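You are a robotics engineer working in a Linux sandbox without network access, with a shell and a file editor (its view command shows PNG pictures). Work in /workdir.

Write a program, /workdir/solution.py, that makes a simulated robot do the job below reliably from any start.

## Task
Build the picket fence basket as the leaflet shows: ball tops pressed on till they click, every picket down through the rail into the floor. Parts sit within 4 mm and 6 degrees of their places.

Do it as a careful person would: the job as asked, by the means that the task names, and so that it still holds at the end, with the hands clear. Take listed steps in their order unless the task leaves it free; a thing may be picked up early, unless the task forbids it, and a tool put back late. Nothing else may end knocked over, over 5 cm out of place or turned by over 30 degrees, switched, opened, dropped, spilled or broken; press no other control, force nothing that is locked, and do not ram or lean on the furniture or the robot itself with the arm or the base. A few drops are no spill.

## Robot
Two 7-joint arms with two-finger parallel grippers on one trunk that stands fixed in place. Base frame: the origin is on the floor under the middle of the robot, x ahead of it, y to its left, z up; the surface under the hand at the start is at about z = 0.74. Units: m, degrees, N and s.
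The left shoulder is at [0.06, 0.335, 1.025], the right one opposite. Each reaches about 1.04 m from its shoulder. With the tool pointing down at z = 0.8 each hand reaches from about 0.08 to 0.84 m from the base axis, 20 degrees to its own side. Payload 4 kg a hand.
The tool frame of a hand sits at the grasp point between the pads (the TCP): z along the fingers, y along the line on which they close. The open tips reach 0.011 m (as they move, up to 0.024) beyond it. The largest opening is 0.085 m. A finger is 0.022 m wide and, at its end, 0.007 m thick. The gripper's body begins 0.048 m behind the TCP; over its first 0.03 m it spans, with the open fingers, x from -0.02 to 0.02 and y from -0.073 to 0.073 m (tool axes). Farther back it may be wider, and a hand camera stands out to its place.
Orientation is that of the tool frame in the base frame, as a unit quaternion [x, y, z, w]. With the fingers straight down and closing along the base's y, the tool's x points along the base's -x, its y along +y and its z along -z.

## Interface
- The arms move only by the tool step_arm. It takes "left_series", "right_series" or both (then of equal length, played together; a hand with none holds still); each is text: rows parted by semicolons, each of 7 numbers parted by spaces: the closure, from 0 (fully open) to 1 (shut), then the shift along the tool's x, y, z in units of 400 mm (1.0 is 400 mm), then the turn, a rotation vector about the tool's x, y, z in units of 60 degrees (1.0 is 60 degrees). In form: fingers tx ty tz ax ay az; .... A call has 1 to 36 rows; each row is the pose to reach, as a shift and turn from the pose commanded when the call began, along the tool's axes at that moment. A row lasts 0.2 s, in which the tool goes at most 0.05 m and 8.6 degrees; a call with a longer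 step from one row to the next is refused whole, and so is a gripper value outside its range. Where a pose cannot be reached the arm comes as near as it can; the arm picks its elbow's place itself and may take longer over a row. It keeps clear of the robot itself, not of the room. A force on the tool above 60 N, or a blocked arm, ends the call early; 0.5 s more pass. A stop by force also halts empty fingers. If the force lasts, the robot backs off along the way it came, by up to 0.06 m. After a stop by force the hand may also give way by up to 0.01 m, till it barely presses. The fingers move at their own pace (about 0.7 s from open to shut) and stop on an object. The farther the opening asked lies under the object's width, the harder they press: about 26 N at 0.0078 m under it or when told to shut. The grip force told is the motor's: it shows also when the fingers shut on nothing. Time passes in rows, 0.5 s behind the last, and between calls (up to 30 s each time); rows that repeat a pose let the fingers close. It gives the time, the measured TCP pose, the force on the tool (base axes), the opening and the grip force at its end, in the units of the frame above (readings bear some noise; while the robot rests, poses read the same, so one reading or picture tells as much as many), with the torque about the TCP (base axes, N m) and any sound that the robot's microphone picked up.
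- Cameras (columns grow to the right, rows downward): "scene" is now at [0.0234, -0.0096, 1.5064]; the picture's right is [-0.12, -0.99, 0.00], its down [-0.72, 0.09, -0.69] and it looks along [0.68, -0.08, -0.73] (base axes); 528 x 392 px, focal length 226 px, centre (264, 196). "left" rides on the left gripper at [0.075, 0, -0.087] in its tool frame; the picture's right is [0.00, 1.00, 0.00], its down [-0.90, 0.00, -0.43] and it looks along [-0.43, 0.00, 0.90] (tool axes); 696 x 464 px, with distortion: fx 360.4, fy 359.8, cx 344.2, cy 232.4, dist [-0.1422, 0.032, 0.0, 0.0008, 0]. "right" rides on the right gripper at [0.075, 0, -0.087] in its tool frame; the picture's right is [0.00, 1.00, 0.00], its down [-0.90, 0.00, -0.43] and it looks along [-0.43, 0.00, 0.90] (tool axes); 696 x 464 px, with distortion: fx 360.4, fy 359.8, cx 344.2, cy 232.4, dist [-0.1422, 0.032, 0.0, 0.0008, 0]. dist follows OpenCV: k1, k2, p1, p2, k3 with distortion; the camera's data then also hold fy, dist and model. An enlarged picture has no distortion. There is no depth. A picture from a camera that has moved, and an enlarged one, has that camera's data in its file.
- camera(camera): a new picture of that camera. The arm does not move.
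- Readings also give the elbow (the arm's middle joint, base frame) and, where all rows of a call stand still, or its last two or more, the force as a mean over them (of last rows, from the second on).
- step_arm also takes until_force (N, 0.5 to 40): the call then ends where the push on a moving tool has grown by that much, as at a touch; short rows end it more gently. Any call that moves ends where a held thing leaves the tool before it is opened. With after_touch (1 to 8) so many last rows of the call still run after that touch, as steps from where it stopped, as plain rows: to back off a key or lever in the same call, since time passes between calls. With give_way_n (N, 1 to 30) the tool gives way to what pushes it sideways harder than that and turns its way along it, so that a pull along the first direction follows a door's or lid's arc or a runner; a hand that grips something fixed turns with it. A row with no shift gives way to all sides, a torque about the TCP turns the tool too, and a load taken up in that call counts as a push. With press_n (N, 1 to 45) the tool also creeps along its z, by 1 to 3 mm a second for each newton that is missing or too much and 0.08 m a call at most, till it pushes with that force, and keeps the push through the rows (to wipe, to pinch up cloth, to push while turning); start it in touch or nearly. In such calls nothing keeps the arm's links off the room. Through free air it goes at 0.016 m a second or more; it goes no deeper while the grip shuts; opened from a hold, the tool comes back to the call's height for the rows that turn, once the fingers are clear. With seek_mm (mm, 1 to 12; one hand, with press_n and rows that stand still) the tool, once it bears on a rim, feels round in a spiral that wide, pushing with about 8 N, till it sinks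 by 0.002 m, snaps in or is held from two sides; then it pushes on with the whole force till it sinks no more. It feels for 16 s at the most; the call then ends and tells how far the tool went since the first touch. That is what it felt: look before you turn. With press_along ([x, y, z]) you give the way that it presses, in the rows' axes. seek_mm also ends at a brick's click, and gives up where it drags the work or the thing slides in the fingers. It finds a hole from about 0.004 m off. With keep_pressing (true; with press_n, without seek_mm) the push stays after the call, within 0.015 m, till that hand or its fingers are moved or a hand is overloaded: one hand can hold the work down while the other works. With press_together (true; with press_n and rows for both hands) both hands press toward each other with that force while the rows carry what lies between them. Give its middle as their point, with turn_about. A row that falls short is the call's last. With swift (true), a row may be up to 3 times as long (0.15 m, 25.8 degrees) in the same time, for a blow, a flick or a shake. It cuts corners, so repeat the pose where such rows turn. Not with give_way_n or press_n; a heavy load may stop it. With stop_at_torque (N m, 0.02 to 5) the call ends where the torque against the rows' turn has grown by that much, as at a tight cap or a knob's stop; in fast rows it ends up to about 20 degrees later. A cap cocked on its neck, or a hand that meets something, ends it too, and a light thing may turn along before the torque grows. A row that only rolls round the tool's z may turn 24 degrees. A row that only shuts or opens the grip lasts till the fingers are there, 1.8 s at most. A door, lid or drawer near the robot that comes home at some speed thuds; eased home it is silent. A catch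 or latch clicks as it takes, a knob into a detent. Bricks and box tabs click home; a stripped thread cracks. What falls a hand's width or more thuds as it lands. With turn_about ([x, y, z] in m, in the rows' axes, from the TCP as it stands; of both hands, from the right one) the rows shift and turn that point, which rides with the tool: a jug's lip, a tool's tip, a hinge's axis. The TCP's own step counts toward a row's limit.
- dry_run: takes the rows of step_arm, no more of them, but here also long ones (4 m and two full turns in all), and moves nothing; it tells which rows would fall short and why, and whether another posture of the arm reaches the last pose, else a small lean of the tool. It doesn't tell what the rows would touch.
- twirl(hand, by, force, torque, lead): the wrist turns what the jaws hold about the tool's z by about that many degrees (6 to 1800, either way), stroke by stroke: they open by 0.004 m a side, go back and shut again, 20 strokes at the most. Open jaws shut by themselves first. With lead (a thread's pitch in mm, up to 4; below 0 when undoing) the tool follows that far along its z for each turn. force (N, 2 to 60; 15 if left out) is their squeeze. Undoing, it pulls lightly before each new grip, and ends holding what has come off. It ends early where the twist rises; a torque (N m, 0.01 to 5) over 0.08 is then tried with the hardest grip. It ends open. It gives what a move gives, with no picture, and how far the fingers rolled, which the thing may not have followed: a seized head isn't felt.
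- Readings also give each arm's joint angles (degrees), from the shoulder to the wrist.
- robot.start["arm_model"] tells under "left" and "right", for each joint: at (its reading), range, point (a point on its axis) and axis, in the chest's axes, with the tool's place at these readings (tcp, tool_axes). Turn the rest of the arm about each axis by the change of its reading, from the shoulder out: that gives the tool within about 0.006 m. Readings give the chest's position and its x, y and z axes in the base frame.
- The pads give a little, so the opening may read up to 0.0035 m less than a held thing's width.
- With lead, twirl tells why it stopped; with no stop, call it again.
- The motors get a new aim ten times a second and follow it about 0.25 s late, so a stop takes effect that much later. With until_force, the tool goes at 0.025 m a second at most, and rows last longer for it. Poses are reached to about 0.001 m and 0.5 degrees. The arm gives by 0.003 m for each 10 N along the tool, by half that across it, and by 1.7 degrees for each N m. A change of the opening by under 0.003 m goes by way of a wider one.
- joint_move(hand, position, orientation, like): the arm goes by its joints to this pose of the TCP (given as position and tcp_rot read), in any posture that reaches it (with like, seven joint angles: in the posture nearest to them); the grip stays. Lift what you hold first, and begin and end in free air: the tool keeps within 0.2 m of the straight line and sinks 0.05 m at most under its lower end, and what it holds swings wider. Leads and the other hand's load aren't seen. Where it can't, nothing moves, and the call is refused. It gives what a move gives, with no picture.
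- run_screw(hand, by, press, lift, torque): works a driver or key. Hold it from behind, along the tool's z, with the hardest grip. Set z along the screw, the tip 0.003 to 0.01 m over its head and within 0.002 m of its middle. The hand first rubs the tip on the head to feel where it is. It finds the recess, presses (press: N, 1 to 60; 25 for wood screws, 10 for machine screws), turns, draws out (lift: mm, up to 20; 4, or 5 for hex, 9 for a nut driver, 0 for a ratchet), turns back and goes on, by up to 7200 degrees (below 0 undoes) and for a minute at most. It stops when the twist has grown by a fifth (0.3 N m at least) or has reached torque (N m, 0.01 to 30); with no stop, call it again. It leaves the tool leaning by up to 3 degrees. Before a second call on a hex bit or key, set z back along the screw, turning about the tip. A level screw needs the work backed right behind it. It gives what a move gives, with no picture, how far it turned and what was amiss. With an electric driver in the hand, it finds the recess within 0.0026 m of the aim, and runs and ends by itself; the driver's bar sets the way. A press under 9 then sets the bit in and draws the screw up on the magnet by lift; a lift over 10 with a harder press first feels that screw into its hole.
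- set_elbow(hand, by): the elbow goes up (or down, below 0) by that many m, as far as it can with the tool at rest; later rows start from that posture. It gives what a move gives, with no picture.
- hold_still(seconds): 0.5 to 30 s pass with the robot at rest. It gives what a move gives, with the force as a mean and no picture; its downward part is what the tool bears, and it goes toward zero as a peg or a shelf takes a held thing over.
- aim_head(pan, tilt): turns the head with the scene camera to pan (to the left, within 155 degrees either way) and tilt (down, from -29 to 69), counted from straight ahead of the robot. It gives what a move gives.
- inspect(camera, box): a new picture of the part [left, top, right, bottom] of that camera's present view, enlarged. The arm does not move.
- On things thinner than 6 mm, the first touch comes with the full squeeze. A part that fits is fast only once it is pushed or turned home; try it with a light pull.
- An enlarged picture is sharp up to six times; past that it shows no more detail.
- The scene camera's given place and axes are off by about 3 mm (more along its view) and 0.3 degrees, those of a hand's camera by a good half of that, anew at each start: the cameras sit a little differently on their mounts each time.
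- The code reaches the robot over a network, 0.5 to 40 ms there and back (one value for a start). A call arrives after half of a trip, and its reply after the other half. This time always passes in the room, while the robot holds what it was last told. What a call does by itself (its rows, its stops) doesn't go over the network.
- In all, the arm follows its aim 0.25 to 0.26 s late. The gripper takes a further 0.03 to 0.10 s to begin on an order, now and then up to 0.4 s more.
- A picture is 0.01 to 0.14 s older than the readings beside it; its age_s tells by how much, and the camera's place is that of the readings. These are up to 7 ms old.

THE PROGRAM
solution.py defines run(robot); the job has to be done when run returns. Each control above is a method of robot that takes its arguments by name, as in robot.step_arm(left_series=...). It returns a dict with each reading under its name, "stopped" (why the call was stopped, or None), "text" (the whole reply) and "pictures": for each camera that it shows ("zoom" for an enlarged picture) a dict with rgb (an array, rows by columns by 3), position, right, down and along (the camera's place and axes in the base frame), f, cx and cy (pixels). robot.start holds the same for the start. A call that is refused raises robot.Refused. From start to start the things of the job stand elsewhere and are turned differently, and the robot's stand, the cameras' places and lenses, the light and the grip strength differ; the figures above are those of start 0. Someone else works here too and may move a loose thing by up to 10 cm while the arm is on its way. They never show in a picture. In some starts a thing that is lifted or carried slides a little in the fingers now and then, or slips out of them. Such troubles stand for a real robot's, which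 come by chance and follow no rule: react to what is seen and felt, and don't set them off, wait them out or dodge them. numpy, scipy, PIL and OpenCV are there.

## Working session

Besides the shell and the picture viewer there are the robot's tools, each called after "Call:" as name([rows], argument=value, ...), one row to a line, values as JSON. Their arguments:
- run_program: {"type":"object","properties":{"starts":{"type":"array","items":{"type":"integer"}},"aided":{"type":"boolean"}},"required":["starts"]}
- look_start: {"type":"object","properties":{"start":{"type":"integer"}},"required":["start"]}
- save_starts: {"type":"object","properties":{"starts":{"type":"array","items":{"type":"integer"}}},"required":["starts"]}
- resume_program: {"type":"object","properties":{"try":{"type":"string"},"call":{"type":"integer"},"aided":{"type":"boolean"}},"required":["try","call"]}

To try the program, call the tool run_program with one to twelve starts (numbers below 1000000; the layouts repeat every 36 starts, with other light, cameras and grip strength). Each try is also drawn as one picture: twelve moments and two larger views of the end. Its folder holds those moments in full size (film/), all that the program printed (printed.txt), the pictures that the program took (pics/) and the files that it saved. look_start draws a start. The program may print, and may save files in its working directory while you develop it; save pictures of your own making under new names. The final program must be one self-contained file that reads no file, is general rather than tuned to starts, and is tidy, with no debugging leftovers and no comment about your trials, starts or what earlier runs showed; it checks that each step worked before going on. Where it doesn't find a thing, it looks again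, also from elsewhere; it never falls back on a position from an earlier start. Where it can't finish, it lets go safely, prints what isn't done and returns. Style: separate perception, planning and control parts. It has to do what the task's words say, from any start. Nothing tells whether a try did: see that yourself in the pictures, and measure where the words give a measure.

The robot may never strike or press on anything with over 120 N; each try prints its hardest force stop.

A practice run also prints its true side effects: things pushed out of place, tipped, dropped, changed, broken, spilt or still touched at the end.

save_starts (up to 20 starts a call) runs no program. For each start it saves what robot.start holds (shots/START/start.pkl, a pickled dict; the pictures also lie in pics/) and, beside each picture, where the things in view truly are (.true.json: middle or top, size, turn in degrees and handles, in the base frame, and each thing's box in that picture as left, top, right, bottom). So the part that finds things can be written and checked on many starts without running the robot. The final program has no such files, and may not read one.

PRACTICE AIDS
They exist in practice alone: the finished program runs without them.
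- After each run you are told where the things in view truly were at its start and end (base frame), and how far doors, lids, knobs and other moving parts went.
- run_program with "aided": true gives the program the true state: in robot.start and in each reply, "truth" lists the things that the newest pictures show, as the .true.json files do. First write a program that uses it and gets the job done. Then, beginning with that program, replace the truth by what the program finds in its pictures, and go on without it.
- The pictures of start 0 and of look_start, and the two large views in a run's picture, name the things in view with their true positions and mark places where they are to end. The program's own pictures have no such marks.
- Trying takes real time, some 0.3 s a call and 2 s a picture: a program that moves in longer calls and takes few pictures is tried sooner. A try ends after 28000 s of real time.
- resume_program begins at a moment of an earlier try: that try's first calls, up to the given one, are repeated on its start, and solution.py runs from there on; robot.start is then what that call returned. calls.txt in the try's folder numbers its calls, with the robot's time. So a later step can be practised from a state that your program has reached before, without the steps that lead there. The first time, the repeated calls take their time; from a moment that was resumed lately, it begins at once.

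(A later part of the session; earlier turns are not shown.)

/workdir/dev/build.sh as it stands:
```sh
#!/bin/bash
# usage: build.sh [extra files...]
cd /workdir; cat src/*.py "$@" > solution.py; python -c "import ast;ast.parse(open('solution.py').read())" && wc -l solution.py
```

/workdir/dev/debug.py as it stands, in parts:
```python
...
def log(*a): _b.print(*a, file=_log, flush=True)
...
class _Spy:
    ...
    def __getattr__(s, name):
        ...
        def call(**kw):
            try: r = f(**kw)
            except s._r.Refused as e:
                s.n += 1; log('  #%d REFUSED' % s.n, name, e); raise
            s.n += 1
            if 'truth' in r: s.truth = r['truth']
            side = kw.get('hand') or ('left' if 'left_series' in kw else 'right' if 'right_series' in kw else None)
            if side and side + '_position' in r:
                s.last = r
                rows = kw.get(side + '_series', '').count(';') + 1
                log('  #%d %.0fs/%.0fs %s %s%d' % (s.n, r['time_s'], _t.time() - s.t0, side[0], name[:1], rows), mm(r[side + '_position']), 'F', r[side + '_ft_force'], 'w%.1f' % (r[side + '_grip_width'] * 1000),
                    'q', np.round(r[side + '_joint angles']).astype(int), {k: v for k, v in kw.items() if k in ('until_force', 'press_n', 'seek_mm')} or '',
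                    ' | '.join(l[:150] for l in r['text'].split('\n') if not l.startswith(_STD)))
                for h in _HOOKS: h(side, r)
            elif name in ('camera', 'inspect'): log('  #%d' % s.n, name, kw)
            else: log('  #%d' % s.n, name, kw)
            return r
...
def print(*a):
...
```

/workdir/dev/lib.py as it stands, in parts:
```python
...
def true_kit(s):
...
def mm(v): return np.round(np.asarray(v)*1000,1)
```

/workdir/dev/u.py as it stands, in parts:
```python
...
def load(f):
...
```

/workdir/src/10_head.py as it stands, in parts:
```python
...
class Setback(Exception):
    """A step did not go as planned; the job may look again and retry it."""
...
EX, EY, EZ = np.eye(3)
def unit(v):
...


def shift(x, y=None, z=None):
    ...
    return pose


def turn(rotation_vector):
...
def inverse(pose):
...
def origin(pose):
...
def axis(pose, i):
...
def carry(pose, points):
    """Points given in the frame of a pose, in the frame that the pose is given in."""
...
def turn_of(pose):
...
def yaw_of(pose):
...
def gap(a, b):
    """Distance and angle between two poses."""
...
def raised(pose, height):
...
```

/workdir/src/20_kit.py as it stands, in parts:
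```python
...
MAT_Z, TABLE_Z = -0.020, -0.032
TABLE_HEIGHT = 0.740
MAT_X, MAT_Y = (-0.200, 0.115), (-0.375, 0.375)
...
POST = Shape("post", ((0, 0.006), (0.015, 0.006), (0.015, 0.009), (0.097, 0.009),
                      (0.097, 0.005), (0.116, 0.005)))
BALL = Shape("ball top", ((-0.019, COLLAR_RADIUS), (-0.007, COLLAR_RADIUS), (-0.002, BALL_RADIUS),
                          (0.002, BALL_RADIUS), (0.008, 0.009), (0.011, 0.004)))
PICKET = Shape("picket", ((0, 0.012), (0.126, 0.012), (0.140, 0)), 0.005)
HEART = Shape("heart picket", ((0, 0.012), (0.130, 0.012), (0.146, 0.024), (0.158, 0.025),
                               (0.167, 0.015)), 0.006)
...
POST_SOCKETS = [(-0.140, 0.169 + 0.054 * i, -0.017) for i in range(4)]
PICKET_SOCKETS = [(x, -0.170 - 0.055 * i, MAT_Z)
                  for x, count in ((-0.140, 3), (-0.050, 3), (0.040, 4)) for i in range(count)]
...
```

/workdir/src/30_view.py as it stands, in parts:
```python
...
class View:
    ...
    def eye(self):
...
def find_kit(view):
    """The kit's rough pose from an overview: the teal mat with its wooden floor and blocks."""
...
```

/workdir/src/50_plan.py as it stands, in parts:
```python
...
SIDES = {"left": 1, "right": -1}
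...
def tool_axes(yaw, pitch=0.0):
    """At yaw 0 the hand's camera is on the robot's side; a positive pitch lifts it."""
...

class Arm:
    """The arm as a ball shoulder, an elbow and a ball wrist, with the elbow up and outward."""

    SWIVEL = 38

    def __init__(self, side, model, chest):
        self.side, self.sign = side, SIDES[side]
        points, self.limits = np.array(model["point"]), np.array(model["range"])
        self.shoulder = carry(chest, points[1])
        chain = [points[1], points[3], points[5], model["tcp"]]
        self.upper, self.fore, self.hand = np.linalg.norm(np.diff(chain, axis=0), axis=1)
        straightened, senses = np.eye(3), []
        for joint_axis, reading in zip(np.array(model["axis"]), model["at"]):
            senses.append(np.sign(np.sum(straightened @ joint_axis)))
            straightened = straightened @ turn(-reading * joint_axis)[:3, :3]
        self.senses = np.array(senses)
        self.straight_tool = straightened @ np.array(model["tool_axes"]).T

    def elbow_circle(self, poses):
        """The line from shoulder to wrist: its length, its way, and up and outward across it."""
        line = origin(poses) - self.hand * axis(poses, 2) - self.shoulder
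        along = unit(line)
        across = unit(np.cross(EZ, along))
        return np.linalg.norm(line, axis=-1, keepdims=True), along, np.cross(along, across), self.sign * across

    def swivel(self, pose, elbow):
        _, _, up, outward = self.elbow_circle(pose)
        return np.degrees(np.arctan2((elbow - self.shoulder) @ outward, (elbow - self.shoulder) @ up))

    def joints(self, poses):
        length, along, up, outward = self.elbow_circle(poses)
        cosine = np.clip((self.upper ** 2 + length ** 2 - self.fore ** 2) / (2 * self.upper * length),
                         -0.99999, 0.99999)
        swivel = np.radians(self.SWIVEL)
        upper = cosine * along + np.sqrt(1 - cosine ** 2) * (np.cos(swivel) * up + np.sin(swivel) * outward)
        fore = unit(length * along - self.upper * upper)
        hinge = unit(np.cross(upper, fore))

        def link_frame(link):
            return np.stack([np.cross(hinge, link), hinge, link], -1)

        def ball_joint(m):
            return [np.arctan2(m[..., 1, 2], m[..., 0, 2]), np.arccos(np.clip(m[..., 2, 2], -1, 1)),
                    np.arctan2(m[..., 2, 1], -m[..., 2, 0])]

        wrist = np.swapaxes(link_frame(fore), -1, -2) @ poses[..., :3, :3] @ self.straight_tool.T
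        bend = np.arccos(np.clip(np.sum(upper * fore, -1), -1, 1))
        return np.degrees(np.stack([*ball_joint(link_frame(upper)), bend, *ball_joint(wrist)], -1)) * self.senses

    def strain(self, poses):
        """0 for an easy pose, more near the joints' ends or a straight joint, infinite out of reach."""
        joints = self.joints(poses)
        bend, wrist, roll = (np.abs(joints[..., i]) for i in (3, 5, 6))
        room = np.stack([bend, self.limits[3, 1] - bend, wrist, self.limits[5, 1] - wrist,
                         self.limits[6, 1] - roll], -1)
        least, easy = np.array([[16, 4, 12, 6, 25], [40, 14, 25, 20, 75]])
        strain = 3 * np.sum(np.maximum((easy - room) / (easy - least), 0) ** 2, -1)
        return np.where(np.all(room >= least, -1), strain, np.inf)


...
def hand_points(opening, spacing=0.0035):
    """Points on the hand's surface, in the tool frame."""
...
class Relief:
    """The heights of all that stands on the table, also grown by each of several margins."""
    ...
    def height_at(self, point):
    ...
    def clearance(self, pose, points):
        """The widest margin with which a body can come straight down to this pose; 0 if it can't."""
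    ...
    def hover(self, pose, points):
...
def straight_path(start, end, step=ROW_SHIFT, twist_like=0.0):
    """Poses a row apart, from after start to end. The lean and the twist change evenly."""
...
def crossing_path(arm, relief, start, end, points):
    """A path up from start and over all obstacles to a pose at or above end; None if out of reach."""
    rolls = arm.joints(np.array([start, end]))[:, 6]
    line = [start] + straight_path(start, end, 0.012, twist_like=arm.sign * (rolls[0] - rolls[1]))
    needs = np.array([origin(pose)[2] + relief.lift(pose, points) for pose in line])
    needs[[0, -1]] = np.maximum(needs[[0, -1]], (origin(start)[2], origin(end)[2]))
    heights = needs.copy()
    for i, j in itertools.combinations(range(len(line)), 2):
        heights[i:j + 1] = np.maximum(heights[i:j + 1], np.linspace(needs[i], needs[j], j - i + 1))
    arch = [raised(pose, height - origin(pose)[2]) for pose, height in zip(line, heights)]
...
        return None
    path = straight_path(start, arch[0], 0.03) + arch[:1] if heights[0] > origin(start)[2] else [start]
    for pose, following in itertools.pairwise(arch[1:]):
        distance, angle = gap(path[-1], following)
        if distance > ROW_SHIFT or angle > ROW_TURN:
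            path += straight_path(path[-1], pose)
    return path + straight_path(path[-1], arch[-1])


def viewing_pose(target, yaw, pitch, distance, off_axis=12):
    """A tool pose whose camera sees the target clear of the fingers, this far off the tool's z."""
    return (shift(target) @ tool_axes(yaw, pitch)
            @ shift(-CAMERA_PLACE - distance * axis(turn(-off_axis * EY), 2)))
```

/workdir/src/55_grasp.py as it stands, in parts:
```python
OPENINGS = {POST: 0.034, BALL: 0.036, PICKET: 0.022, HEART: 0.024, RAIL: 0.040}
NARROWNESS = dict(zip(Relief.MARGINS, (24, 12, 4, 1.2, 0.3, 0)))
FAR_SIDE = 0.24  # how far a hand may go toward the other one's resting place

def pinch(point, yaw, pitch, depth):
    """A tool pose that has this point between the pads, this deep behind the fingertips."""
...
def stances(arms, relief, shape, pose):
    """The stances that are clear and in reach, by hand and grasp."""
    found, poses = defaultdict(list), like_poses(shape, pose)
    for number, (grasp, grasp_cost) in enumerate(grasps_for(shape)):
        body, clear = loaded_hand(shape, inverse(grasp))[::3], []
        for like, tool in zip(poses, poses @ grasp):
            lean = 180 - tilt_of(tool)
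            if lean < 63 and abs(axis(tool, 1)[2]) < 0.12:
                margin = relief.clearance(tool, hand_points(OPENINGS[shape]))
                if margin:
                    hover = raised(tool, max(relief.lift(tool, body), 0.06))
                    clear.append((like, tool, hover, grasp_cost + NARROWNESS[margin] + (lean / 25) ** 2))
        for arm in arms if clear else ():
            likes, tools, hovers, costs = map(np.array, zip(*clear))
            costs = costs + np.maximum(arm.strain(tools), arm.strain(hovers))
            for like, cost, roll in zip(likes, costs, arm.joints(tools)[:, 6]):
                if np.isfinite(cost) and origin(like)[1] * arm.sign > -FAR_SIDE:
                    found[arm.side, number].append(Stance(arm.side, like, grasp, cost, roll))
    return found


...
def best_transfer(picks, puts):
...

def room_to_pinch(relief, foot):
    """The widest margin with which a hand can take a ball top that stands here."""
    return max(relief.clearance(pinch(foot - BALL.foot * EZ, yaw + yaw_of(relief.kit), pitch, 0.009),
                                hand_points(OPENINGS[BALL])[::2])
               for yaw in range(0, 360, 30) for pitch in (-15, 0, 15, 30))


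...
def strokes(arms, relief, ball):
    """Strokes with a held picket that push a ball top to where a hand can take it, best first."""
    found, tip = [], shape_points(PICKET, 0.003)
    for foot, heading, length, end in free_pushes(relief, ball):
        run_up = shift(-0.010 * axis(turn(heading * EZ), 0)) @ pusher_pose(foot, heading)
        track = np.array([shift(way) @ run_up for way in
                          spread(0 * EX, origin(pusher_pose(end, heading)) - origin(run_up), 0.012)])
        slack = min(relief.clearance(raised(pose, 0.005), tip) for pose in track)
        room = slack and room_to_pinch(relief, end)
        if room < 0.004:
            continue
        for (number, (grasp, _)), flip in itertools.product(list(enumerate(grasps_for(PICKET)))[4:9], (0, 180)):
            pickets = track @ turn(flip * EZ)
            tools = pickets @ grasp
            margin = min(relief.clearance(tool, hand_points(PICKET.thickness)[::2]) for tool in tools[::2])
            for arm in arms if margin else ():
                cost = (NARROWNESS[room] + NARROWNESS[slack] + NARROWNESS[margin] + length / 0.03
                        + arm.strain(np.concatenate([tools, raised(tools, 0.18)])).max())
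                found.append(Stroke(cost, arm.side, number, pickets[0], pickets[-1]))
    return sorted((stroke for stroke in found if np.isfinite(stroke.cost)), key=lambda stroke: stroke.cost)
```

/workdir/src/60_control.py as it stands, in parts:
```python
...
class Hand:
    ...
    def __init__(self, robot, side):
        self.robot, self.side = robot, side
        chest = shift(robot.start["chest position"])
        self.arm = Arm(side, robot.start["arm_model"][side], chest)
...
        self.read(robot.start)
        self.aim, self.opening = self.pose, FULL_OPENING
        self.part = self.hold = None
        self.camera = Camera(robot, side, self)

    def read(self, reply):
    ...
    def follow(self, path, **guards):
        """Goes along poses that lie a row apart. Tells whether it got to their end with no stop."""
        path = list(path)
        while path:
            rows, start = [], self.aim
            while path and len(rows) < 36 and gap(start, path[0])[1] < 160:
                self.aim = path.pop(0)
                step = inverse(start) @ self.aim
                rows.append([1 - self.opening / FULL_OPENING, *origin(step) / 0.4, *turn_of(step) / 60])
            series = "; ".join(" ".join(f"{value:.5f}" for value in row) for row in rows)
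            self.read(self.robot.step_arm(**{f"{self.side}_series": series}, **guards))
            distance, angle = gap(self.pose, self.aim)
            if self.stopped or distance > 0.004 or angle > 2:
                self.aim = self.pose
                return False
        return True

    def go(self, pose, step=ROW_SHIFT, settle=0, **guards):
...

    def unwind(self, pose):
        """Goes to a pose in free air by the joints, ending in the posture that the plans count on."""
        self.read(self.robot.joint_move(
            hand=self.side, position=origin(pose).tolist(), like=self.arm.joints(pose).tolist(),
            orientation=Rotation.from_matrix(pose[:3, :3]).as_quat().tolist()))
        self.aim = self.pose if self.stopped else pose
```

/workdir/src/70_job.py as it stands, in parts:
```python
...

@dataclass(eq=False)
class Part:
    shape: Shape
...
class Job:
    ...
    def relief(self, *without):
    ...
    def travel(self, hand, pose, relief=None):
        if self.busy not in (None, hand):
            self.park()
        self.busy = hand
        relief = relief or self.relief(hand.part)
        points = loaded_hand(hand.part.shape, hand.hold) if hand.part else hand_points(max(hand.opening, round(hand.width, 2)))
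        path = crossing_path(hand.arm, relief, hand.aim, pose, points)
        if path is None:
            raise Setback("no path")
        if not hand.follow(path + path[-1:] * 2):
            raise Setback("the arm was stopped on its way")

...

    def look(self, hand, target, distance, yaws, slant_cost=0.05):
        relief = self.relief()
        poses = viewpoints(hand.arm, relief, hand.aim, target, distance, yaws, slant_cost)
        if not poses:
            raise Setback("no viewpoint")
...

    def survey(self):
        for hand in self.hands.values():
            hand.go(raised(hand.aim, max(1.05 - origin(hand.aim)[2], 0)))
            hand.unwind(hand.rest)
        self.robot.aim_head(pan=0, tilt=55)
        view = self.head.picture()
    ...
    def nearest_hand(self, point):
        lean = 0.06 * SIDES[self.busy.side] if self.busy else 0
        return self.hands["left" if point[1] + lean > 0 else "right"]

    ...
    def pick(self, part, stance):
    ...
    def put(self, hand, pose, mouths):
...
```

View /workdir/dev/a.png

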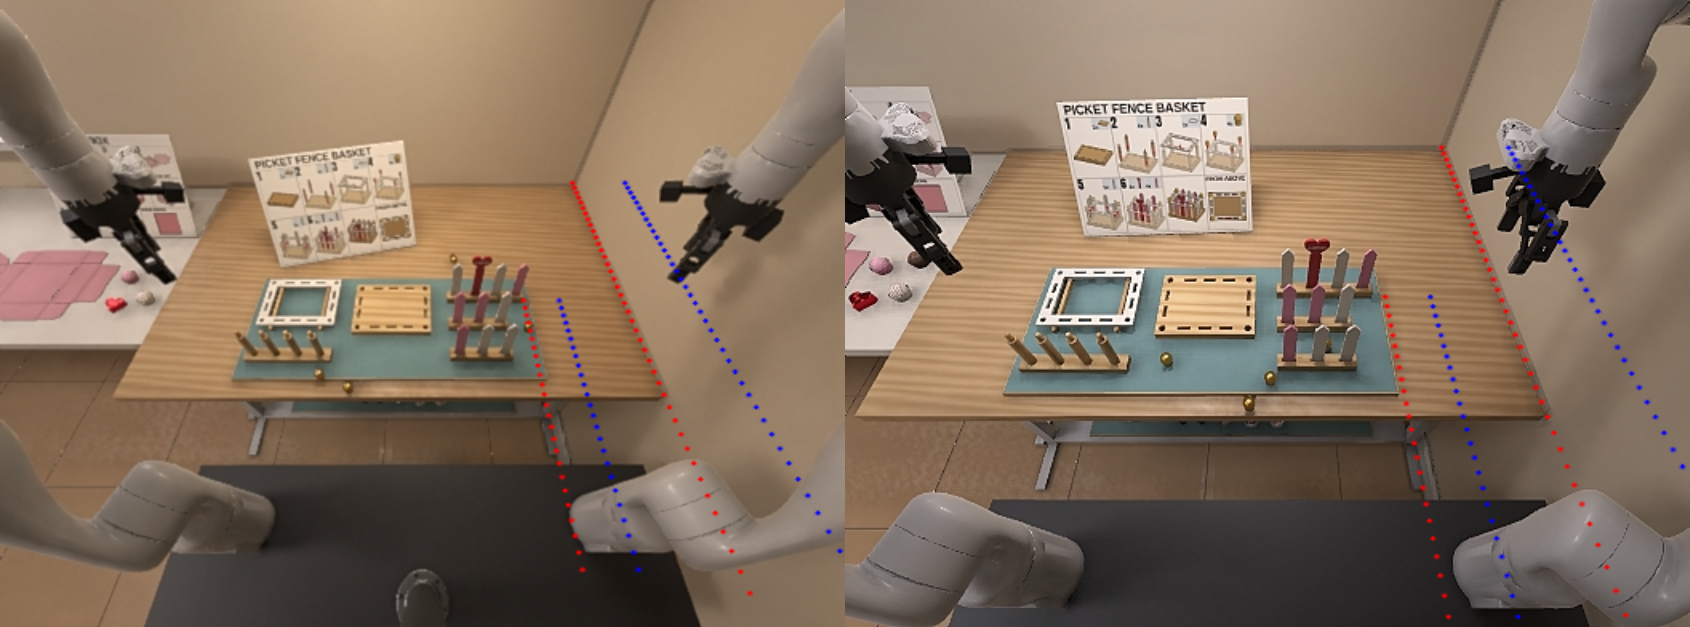

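```bash
cd /workdir && python - <<'E'
s=open('src/50_plan.py').read()
a=s.index('class Arm:'); b=s.index('    def strain')
s=s[:a]+'''class Arm:
    """An arm's reach and postures. bench: the tray's pose when first seen, in the bench's middle."""

    SWIVEL = 12

    def __init__(self, side, model, chest):
        self.side, self.sign, self.bench = side, SIDES[side], np.eye(4)
        self.points, self.axes = carry(chest, model["point"]), np.array(model["axis"])
        self.readings, self.limits = np.array(model["at"]), np.array(model["range"])
        self.tool = chest @ shift(model["tcp"])
        self.tool[:3, :3] = np.transpose(model["tool_axes"])
        self.shoulder = self.points[1]
        chain = [*self.points[1::2], origin(self.tool)]
        self.upper, self.fore, self.hand = np.linalg.norm(np.diff(chain, axis=0), axis=1)
        self.straight_tool, _, straight_axes = self.links(np.zeros(7))
        self.senses = np.sign(straight_axes.sum(1))

    @property
    def rest(self):
        y = np.clip(origin(self.bench)[1] + self.sign * (BENCH_HALF - 0.17), -0.46, 0.46)
        return shift(0.46, y, 1.08) @ tool_axes(140 * self.sign)

    def links(self, joints):
        """The tool's pose and each joint's place and axis."""
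        pose, points, axes = np.eye(4), [], []
        for point, joint_axis, angle in zip(self.points, self.axes, joints - self.readings):
            points.append(carry(pose, point))
            axes.append(pose[:3, :3] @ joint_axis)
            pose = pose @ shift(point) @ turn(joint_axis * angle) @ shift(-point)
        return pose @ self.tool, np.array(points), np.array(axes)

    def is_clear(self, joints):
        """Whether a posture is off the joints' ends, the head and whatever stands beside the bench."""
        tool, points, _ = self.links(joints)
        across = carry(inverse(self.bench), [points[3], points[5], origin(tool)])[:, 1]
        return (np.all((joints > self.limits[:, 0] + 2) & (joints < self.limits[:, 1] - 2))
                and np.all(np.abs(across) < BENCH_HALF - 0.105) and np.hypot(*points[3, :2]) > 0.2)

    def tracked(self, joints, path):
        """The postures along a path when the joints move as little as they can."""
        for goal in path:
            for share in (1 / 3, 1 / 2, 1):
                tool, points, axes = self.links(joints)
                jacobian = np.vstack([np.cross(axes, origin(tool) - points).T, axes.T])
                miss = np.r_[origin(goal) - origin(tool), np.radians(turn_of(goal @ inverse(tool)))]
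                step = jacobian.T @ np.linalg.solve(jacobian @ jacobian.T + 1e-6 * np.eye(6), miss)
                joints = joints + share * np.degrees(step)
            yield joints

    def can_follow(self, joints, path):
        return all(self.is_clear(after) and np.abs(after - before).max() < 35
                   for before, after in itertools.pairwise(itertools.chain([joints], self.tracked(joints, path))))

    def posture_for(self, joints, start, path):
        """A posture at start, near the present one, from which the path can be followed; or None."""
        postures = [self.joints(start, swivel) for swivel in (12, 0, 25, -12, 40, -25, 55, -40)]
        return next((posture for posture in postures if self.can_follow(posture, path)
                     and all(map(self.is_clear, np.linspace(joints, posture, 6)[1:]))), None)

    def joints(self, poses, swivel=SWIVEL):
        """Joint angles, within a few degrees, with the elbow swung outward from its highest place."""
        line = origin(poses) - self.hand * axis(poses, 2) - self.shoulder
        length, along = np.linalg.norm(line, axis=-1, keepdims=True), unit(line)
        left = unit(np.cross(EZ, along))
        aside = np.cos(np.radians(swivel)) * np.cross(along, left) + np.sin(np.radians(swivel)) * self.sign * left
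        cosine = np.clip((self.upper ** 2 + length ** 2 - self.fore ** 2) / (2 * self.upper * length),
                         -0.99999, 0.99999)
        upper = cosine * along + np.sqrt(1 - cosine ** 2) * aside
        fore = unit(line - self.upper * upper)
        hinge = unit(np.cross(upper, fore))

        def link_frame(link):
            return np.stack([np.cross(hinge, link), hinge, link], -1)

        def ball_joint(m, way):
            return [np.arctan2(way * m[..., 1, 2], way * m[..., 0, 2]), way * np.arccos(np.clip(m[..., 2, 2], -1, 1)),
                    np.arctan2(way * m[..., 2, 1], -way * m[..., 2, 0])]

        shoulder = link_frame(upper)
        wrist = np.swapaxes(link_frame(fore), -1, -2) @ poses[..., :3, :3] @ self.straight_tool[:3, :3].T
        angles = [*ball_joint(shoulder, np.where(shoulder[..., 2, 0] < 0, 1, -1)),
                  np.arccos(np.clip(np.sum(upper * fore, -1), -1, 1)), *ball_joint(wrist, 1)]
        return np.degrees(np.stack(angles, -1)) * self.senses

'''+s[b:]
s=s.replace('''                         self.limits[6, 1] - roll], -1)
        least, easy = np.array([[16, 4, 12, 6, 25], [40, 14, 25, 20, 75]])
''','''                         self.limits[6, 1] - roll, BENCH_HALF - outward, outward + BENCH_HALF], -1)
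        least, easy = np.array([[16, 4, 12, 6, 25, 0.13, 0.38], [40, 14, 25, 20, 75, 0.2, 0.5]])
''').replace('''        bend, wrist, roll =''','''        outward = self.sign * carry(inverse(self.bench), origin(poses) - self.hand * axis(poses, 2))[..., 1]
        bend, wrist, roll =''')
open('src/50_plan.py','w').write(s)
s=open('src/20_kit.py').read()
s=s.replace("TABLE_HEIGHT = 0.740","TABLE_HEIGHT, BENCH_HALF = 0.740, 0.650")
open('src/20_kit.py','w').write(s)
s=open('src/55_grasp.py').read()
s=s.replace("origin(like)[1] * arm.sign > -FAR_SIDE","carry(inverse(arm.bench), origin(like))[1] * arm.sign > -FAR_SIDE").replace("FAR_SIDE = 0.24  # how far a hand may go toward the other one's resting place","FAR_SIDE = 0.15  # how far beyond the bench's middle a hand may work")
s=s.replace("            for arm in arms if margin else ():\n","            for arm in [arm for arm in arms if margin and all(map(arm.serves, origin(tools)))]:\n").replace("carry(inverse(arm.bench), origin(like))[1] * arm.sign > -FAR_SIDE","arm.serves(origin(like))").replace("FAR_SIDE = 0.15  # how far beyond the bench's middle a hand may work\n","")
open('src/55_grasp.py','w').write(s)
s=open('src/50_plan.py').read()
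s=s.replace('''    def links(self''','''    def serves(self, point):
        """Whether the hand may work here while the other one rests."""
        return self.sign * carry(inverse(self.bench), point)[1] > -0.15

    def links(self''')
open('src/50_plan.py','w').write(s)
E
cat > dev/t_post.py <<'E'
exec(open('dev/lib.py').read())
B=pickle.load(open('dev/balls.pkl','rb')); rng=np.random.default_rng(0)
st=pickle.load(open(f'shots/0/start.pkl','rb'))
allb=[p for s in B for p in B[s][1]]
for s in map(int,sys.argv[1:]):
  kit=true_kit(s)
  posts=[(POST,kit@shift(p)) for p in POST_SOCKETS]; pk=[(HEART if i==7 else PICKET,kit@shift(p)) for i,p in enumerate(PICKET_SOCKETS)]
  rel=Relief(kit,B[s][0],posts+pk)
  for side in SIDES:
    arm=Arm(side,st['arm_model'][side],shift(st['chest position'])); arm.bench=kit
    stage=stances([arm],rel,BALL,kit@shift(-.15,0,MAT_Z+.019)); q=arm.joints(arm.rest); cur=arm.rest; n=re=bad=nop=non=0; Q=[]
    for k in rng.permutation(len(allb))[:40]:
        p=carry(kit,allb[k]); p[2]=rel.height_at(p)+.019
        if allb[k][1]*arm.sign<-.05: continue
        T=best_transfer(stances([arm],rel,BALL,shift(p)),stage)
        if T.pick is None:
            if not(-.13<allb[k][0]<.03 and allb[k][1]<-.14): print('   none',mm(allb[k]))
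            continue
        for g in (T.pick.tool,T.put.tool):
            path=crossing_path(arm,rel,cur,g,hand_points(.036)); n+=1
            if path is None: nop+=1; print('   nopath',origin(cur),origin(g),arm.joints(cur).round(),arm.joints(g).round()); continue
            path+=straight_path(path[-1],g)
            if not arm.can_follow(q,path):
                re+=1; top=raised(cur,1.0-cur[2,3]); q=list(arm.tracked(q,straight_path(cur,top)))[-1]; path=crossing_path(arm,rel,top,g,hand_points(.036))
                q2=None if path is None else arm.posture_for(q,top,path+straight_path(path[-1],g))
                if q2 is None: bad+=1; print('   bad',origin(g),q.round(),arm.joints(g).round()); cur=top; continue
                q=q2; path+=straight_path(path[-1],g)
            q=list(arm.tracked(q,path))[-1]; cur=g; Q.append(q)
    print(s,side,'moves',n,'re',re,'bad',bad,'nopath',nop,arm.is_clear(arm.joints(arm.rest)),arm.joints(arm.rest).round(),np.min(Q,0).round(),np.max(Q,0).round())
E
python dev/t_post.py 27 20 30 & python dev/t_post.py 22 24 15 > /tmp/b; wait; cat /tmp/b
```

```text
   none [-134.6  140.9   -8. ]
27 left moves 28 re 0 bad 0 nopath 0 True [-41.  17. -33.  83.   9.  83.  48.] [-48.  32. -41. 102. -15.  24. -63.] [ 20.  51.   2. 140.  51.  62.  -8.]
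27 right moves 44 re 3 bad 0 nopath 0 True [-30.  15. -37.  86.   9.  82.  33.] [  5.  26. -72.  40. -22.  13. -81.] [ 64.  79.  22. 141. 126. 100.  87.]
20 left moves 36 re 0 bad 0 nopath 0 True [-41.  17. -33.  83.   9.  83.  48.] [-39.  30. -51.  77.  -3.   8. -77.] [ 44.  54.   9. 140.  84.  58.  72.]
   none [118.2  -3.2  -8. ]
   nopath [0.4   0.13  0.786] [ 0.639 -0.043  0.785] [ 46.  52. -15.  76.  15.  53. -64.] [ 20.  74. -12.  27.   2.  91. -40.]
20 right moves 40 re 0 bad 0 nopath 1 True [-30.  15. -37.  86.   9.  82.  33.] [ -8.  40. -67.  34.  -2.  31. -96.] [ 43.  79. -22. 128.  84.  90. 132.]
30 left moves 42 re 0 bad 0 nopath 0 True [-41.  17. -33.  83.   9.  83.  48.] [-48.  31. -63.  26.   1.   8. -74.] [ 41.  76.   6. 134.  76.  82.  99.]
   none [121.6 -14.8  -8. ]
30 right moves 48 re 0 bad 0 nopath 0 True [-36.  15. -35.  85.   9.  83.  40.] [ -9.  31. -52.  29.   3.  15. -66.] [ 47.  74.  -1. 130.  72.  86. 126.]
   none [-134.6  140.9   -8. ]
22 left moves 28 re 0 bad 0 nopath 0 True [-41.  17. -33.  83.   9.  83.  48.] [-48.  32. -47.  93. -22.  24. -81.] [ 39.  54.   1. 138.  58.  73.  13.]
   none [-177.3 -301.3   -8. ]
   none [-173.2 -322.3   -8. ]
22 right moves 40 re 0 bad 0 nopath 0 True [-36.  15. -35.  85.   9.  83.  40.] [-12.  33. -65.  53.   2.  30. -80.] [ 47.  71. -13. 135.  71.  75.  73.]
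24 left moves 36 re 1 bad 0 nopath 0 True [-41.  17. -33.  83.   9.  83.  48.] [ -28.   29.  -84.   79.   -1.   20. -117.] [ 61.  70.  -6. 139.  94.  93.  60.]
   nopath [ 0.288 -0.02   0.78 ] [ 0.454 -0.359  0.786] [ 82.  53. -15. 131.  91.  64.  -4.] [-19.  34. -21. 123.  35.  20. -30.]
24 right moves 42 re 1 bad 0 nopath 1 True [-41.  17. -32.  82.   9.  83.  48.] [ -22.   32.  -90.   71.  -21.   24. -127.] [ 64.  79.  -5. 139.  95.  92.  51.]
15 left moves 42 re 0 bad 0 nopath 0 True [-38.  15. -36.  85.   9.  82.  41.] [-29.  30. -71.  34.  14.  20. -94.] [ 41.  77. -21. 138.  76.  82.  68.]
15 right moves 48 re 1 bad 0 nopath 0 True [-41.  17. -32.  82.   9.  83.  48.] [-41.  26. -62.  54. -29.  15. -71.] [ 41.  63.  10. 139.  64.  71. 120.]
```

```bash
cd /workdir && python - <<'E'
s=open('src/50_plan.py').read()
s=s.replace('''    if np.isinf(arm.strain(np.array(arch[1:]))).any():
        return None
''','').replace('to a pose at or above end; None if out of reach."""','to a pose at or above end."""')
s=s.replace('''        return all(self.is_clear(after) and np.abs(after - before).max() < 35
''','''        return all(self.is_clear(after) and after[3] > 10 and np.abs(after - before).max() < 35
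''')
s=s.replace('''def viewing_pose(''','''def routes(arm, relief, start, end, points):
    """Paths from start to over end: the direct one, then ones by way of easy poses."""
    yield crossing_path(arm, relief, start, end, points)
    for like in (end, start):
        easy = shift(origin(arm.rest) * (1, 0.5, 0.95) - origin(like)) @ like
        first = crossing_path(arm, relief, start, easy, points)
        yield first + crossing_path(arm, relief, first[-1], end, points)


def viewing_pose(''')
open('src/50_plan.py','w').write(s)
s=open('src/55_grasp.py').read()
a=s.index('def room_to_pinch'); b=s.index('@dataclass\nclass Stroke')
s=s[:a]+'''def room_to_pinch(arms, relief, foot):
    """The widest margin with which a hand can take a ball top that stands here."""
    tools = np.array([pinch(foot - BALL.foot * EZ, yaw + yaw_of(relief.kit), pitch, 0.009)
                      for yaw in range(0, 360, 30) for pitch in (-30, -15, 0, 15, 30)])
    in_reach = np.any([(arm.strain(tools) < 4) & arm.serves(foot) for arm in arms], 0)
    return max((relief.clearance(tool, hand_points(OPENINGS[BALL])[::2]) for tool in tools[in_reach]), default=0)


'''+s[b:]
s=s.replace("room_to_pinch(relief, end)","room_to_pinch(arms, relief, end)")
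open('src/55_grasp.py','w').write(s)
s=open('src/60_control.py').read()
s=s.replace('''        self.rest = shift(0.42, 0.45 * SIDES[side], 1.08) @ tool_axes(130 * SIDES[side])
''','')
s=s.replace("distance > 0.004 or angle > 2:","distance > 0.012 or angle > 4 or \"out of reach\" in self.report:")
a=s.index('    def unwind'); s=s[:a]+'''    def settle(self):
        """Waits till the arm has caught up with its aim."""
        for _ in range(3):
            if gap(self.pose, self.aim)[0] > 0.0012:
                self.follow([self.aim] * 2)

    def swing_to(self, pose, posture):
        """Goes to a pose in free air by the joints, ending in this posture."""
        self.read(self.robot.joint_move(hand=self.side, position=origin(pose).tolist(), like=posture.tolist(),
                                        orientation=Rotation.from_matrix(pose[:3, :3]).as_quat().tolist()))
        self.aim = self.pose if self.stopped else pose


'''
open('src/60_control.py','w').write(s)
s=open('src/70_job.py').read()
a=s.index('        path = crossing_path(hand.arm'); b=s.index('    def look(')
s=s[:a]+'''        path = self.find_route(hand, relief, pose, points)
        if not hand.follow(path + path[-1:] * 2):
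            raise Setback("the arm was stopped on its way")
        hand.settle()

    def find_route(self, hand, relief, pose, points):
        arm = hand.arm
        for path in routes(arm, relief, hand.aim, pose, points):
            if arm.can_follow(hand.joints, path + straight_path(path[-1], raised(pose, -0.04))):
                return path
        top = raised(relief.hover(hand.aim, points), 0.04)
        hand.go(top, 0.03)
        for path in routes(arm, relief, top, pose, points):
            posture = arm.posture_for(hand.joints, top, path + straight_path(path[-1], pose))
            if posture is not None:
                log("REPOSTURE")
                hand.swing_to(top, posture)
                return path
        raise Setback("no path")

    def park(self):
        hand = self.busy
        if hand:
            self.travel(hand, hand.arm.rest)
            if np.abs(hand.joints - hand.arm.joints(hand.arm.rest)).max() > 30:
                hand.swing_to(hand.arm.rest, hand.arm.joints(hand.arm.rest))
        self.busy = None

'''+s[b:]
s=s.replace('''        for hand in self.hands.values():
            hand.go(raised(hand.aim, max(1.05 - origin(hand.aim)[2], 0)))
            hand.unwind(hand.rest)
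''','''        bench = find_kit(self.head.last)
        for hand in self.hands.values():
            hand.arm.bench = bench
            hand.go(raised(hand.aim, max(1.05 - origin(hand.aim)[2], 0)))
            hand.swing_to(hand.arm.rest, hand.arm.joints(hand.arm.rest))
''')
s=s.replace('''        return self.hands["left" if point[1] + lean > 0 else "right"]''','''        return self.hands["left" if point[1] - origin(self.kit)[1] / 2 + lean > 0 else "right"]''')
open('src/70_job.py','w').write(s)
s=open('dev/debug.py').read()
s=s.replace("mm(r[side + '_position']), 'F'","mm(r[side + '_position']), 'e', mm(r[side + '_position'] - origin(JOB.hands[side].aim)) if name == 'step_arm' else '', 'F'")
open('dev/debug.py','w').write(s)
E
cat > dev/sum.sh <<'E'
#!/bin/bash
# short summary of runs: sum.sh 012
for d in /workdir/runs/$1_start*; do echo "## $(basename $d)"; grep -h "${2:-PUT\|Error\|Setback\|REPOST\|leant\|REFUSED\|PRINT\|pushed\|stroke\|out of reach\|left the}" $d/log.txt | cut -c1-${3:-150}; done
E
chmod +x dev/sum.sh; dev/build.sh dev/debug.py
```

```text
1419 solution.py
```

Call:
run_program(starts=[0,12,20], aided=true)

```text
start 0: the program ran to its end; ended at 199 s after 125 calls; force stops 0; side effects: pf pink is still touched; picture: runs/012_start0/film.png
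truly, at the start (base frame, m): fence rail middle [0.62, 0.23, 0.77], turned -90.0 degrees; fence post middle [0.46, 0.311, 0.813], turned -90.0 degrees; fence post middle [0.46, 0.257, 0.813], turned -90.0 degrees; fence post middle [0.46, 0.203, 0.813], turned -90.0 degrees; fence post middle [0.46, 0.149, 0.813], turned -90.0 degrees; fence picket middle [0.552, -0.245, 0.822], turned -90.0 degrees; heart picket middle [0.641, -0.245, 0.836], turned -90.0 degrees; fence picket middle [0.462, -0.19, 0.822], turned -90.0 degrees; fence picket middle [0.552, -0.19, 0.822], turned -90.0 degrees; fence picket middle [0.642, -0.19, 0.822], turned -90.0 degrees; fence picket middle [0.642, -0.355, 0.822], turned -90.0 degrees; fence picket middle [0.462, -0.3, 0.822], turned -90.0 degrees; fence picket middle [0.552, -0.3, 0.822], turned -90.0 degrees; fence picket middle [0.642, -0.3, 0.822], turned -90.0 degrees; fence picket middle [0.462, -0.245, 0.822], turned -90.0 degrees; ball top middle [0.59, -0.226, 0.767], turned 97.0 degrees
truly, at the end (base frame, m): fence rail middle [0.62, 0.23, 0.77], turned -90.0 degrees; fence post middle [0.46, 0.311, 0.813], turned -90.0 degrees; fence post middle [0.46, 0.257, 0.813], turned -90.0 degrees; fence post middle [0.46, 0.203, 0.813], turned -90.0 degrees; fence post middle [0.46, 0.149, 0.813], turned -90.0 degrees; fence picket middle [0.552, -0.245, 0.822], turned -90.0 degrees; heart picket middle [0.64, -0.245, 0.836], turned -90.0 degrees; fence picket middle [0.458, -0.193, 0.846], turned -90.0 degrees; fence picket middle [0.552, -0.19, 0.822], turned -90.0 degrees; fence picket middle [0.642, -0.19, 0.822], turned -90.0 degrees; fence picket middle [0.642, -0.355, 0.822], turned -90.0 degrees; fence picket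 middle [0.462, -0.3, 0.822], turned -90.0 degrees; fence picket middle [0.552, -0.3, 0.822], turned -90.0 degrees; fence picket middle [0.642, -0.3, 0.822], turned -90.0 degrees; fence picket middle [0.462, -0.245, 0.822], turned -90.0 degrees; ball top middle [0.589, -0.15, 0.767], turned 112.0 degrees
^^^
  File "solution.py", line 1273, in put
    raise RuntimeError("blocked")
RuntimeError: blocked

start 12: the program ran to its end; ended at 747 s after 471 calls; force stops 0; side effects: none; picture: runs/012_start12/film.png
truly, at the start (base frame, m): fence rail middle [0.57, 0.33, 0.77], turned -90.0 degrees; fence post middle [0.41, 0.411, 0.813], turned -90.0 degrees; fence post middle [0.41, 0.357, 0.813], turned -90.0 degrees; fence post middle [0.41, 0.303, 0.813], turned -90.0 degrees; fence post middle [0.41, 0.249, 0.813], turned -90.0 degrees; fence picket middle [0.502, -0.145, 0.822], turned -90.0 degrees; heart picket middle [0.591, -0.145, 0.836], turned -90.0 degrees; fence picket middle [0.412, -0.09, 0.822], turned -90.0 degrees; fence picket middle [0.502, -0.09, 0.822], turned -90.0 degrees; fence picket middle [0.592, -0.09, 0.822], turned -90.0 degrees; fence picket middle [0.592, -0.255, 0.822], turned -90.0 degrees; fence picket middle [0.412, -0.2, 0.822], turned -90.0 degrees; fence picket middle [0.502, -0.2, 0.822], turned -90.0 degrees; fence picket middle [0.592, -0.2, 0.822], turned -90.0 degrees; fence picket middle [0.412, -0.145, 0.822], turned -90.0 degrees; ball top middle [0.356, 0.243, 0.767], turned 122.0 degrees
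truly, at the end (base frame, m): fence rail middle [0.55, 0.08, 0.858], turned -90.0 degrees; fence post middle [0.486, -0.008, 0.815], turned -132.0 degrees; fence post middle [0.615, 0.168, 0.815], turned -105.0 degrees; fence post middle [0.486, 0.168, 0.815], turned -90.0 degrees; fence picket middle [0.486, 0.123, 0.826], turned -90.0 degrees; heart picket middle [0.487, 0.08, 0.84], turned -90.0 degrees; fence picket middle [0.615, 0.123, 0.826], turned -90.0 degrees; fence picket middle [0.614, 0.038, 0.826], turned -90.0 degrees; fence picket middle [0.571, -0.008, 0.826], turned -180.0 degrees; fence picket middle [0.486, 0.037, 0.826], turned -90.0 degrees; fence picket middle [0.615, 0.08, 0.826], turned -90.0 degrees; fence picket middle [0.571, 0.168, 0.826], turned 0.0 degrees; fence picket middle [0.529, -0.008, 0.826], turned 0.0 degrees; fence picket middle [0.53, 0.168, 0.826], turned -180.0 degrees; ball top middle [0.615, -0.008, 0.877], turned 159.0 degrees; ball top middle [0.486, 0.168, 0.877], turned 146.0 degrees

start 20: the program ran to its end; ended at 134 s after 72 calls; force stops 0; side effects: pf pink is still touched; picture: runs/012_start20/film.png
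truly, at the start (base frame, m): fence rail middle [0.57, 0.38, 0.77], turned -90.0 degrees; fence post middle [0.41, 0.461, 0.813], turned -90.0 degrees; fence post middle [0.41, 0.407, 0.813], turned -90.0 degrees; fence post middle [0.41, 0.353, 0.813], turned -90.0 degrees; fence post middle [0.41, 0.299, 0.813], turned -90.0 degrees; fence picket middle [0.502, -0.095, 0.822], turned -90.0 degrees; heart picket middle [0.591, -0.095, 0.836], turned -90.0 degrees; fence picket middle [0.412, -0.04, 0.822], turned -90.0 degrees; fence picket middle [0.502, -0.04, 0.822], turned -90.0 degrees; fence picket middle [0.592, -0.04, 0.822], turned -90.0 degrees; fence picket middle [0.592, -0.205, 0.822], turned -90.0 degrees; fence picket middle [0.412, -0.15, 0.822], turned -90.0 degrees; fence picket middle [0.502, -0.15, 0.822], turned -90.0 degrees; fence picket middle [0.592, -0.15, 0.822], turned -90.0 degrees; fence picket middle [0.412, -0.095, 0.822], turned -90.0 degrees; ball top middle [0.375, -0.004, 0.767], turned 86.0 degrees
truly, at the end (base frame, m): fence rail middle [0.57, 0.38, 0.77], turned -90.0 degrees; fence post middle [0.41, 0.461, 0.813], turned -90.0 degrees; fence post middle [0.41, 0.407, 0.813], turned -90.0 degrees; fence post middle [0.41, 0.353, 0.813], turned -90.0 degrees; fence post middle [0.41, 0.299, 0.813], turned -90.0 degrees; fence picket middle [0.502, -0.095, 0.822], turned -90.0 degrees; heart picket middle [0.59, -0.095, 0.836], turned -90.0 degrees; fence picket middle [0.412, -0.04, 0.822], turned -90.0 degrees; fence picket middle [0.502, -0.04, 0.822], turned -90.0 degrees; fence picket middle [0.592, -0.04, 0.822], turned -90.0 degrees; fence picket middle [0.59, -0.205, 0.822], turned -90.0 degrees; fence picket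 middle [0.412, -0.15, 0.822], turned -90.0 degrees; fence picket middle [0.502, -0.15, 0.822], turned -90.0 degrees; fence picket middle [0.592, -0.15, 0.822], turned -90.0 degrees; fence picket middle [0.412, -0.095, 0.822], turned -90.0 degrees; ball top middle [0.375, -0.004, 0.767], turned 86.0 degrees
^^^
  File "solution.py", line 1273, in put
    raise RuntimeError("blocked")
RuntimeError: blocked
```

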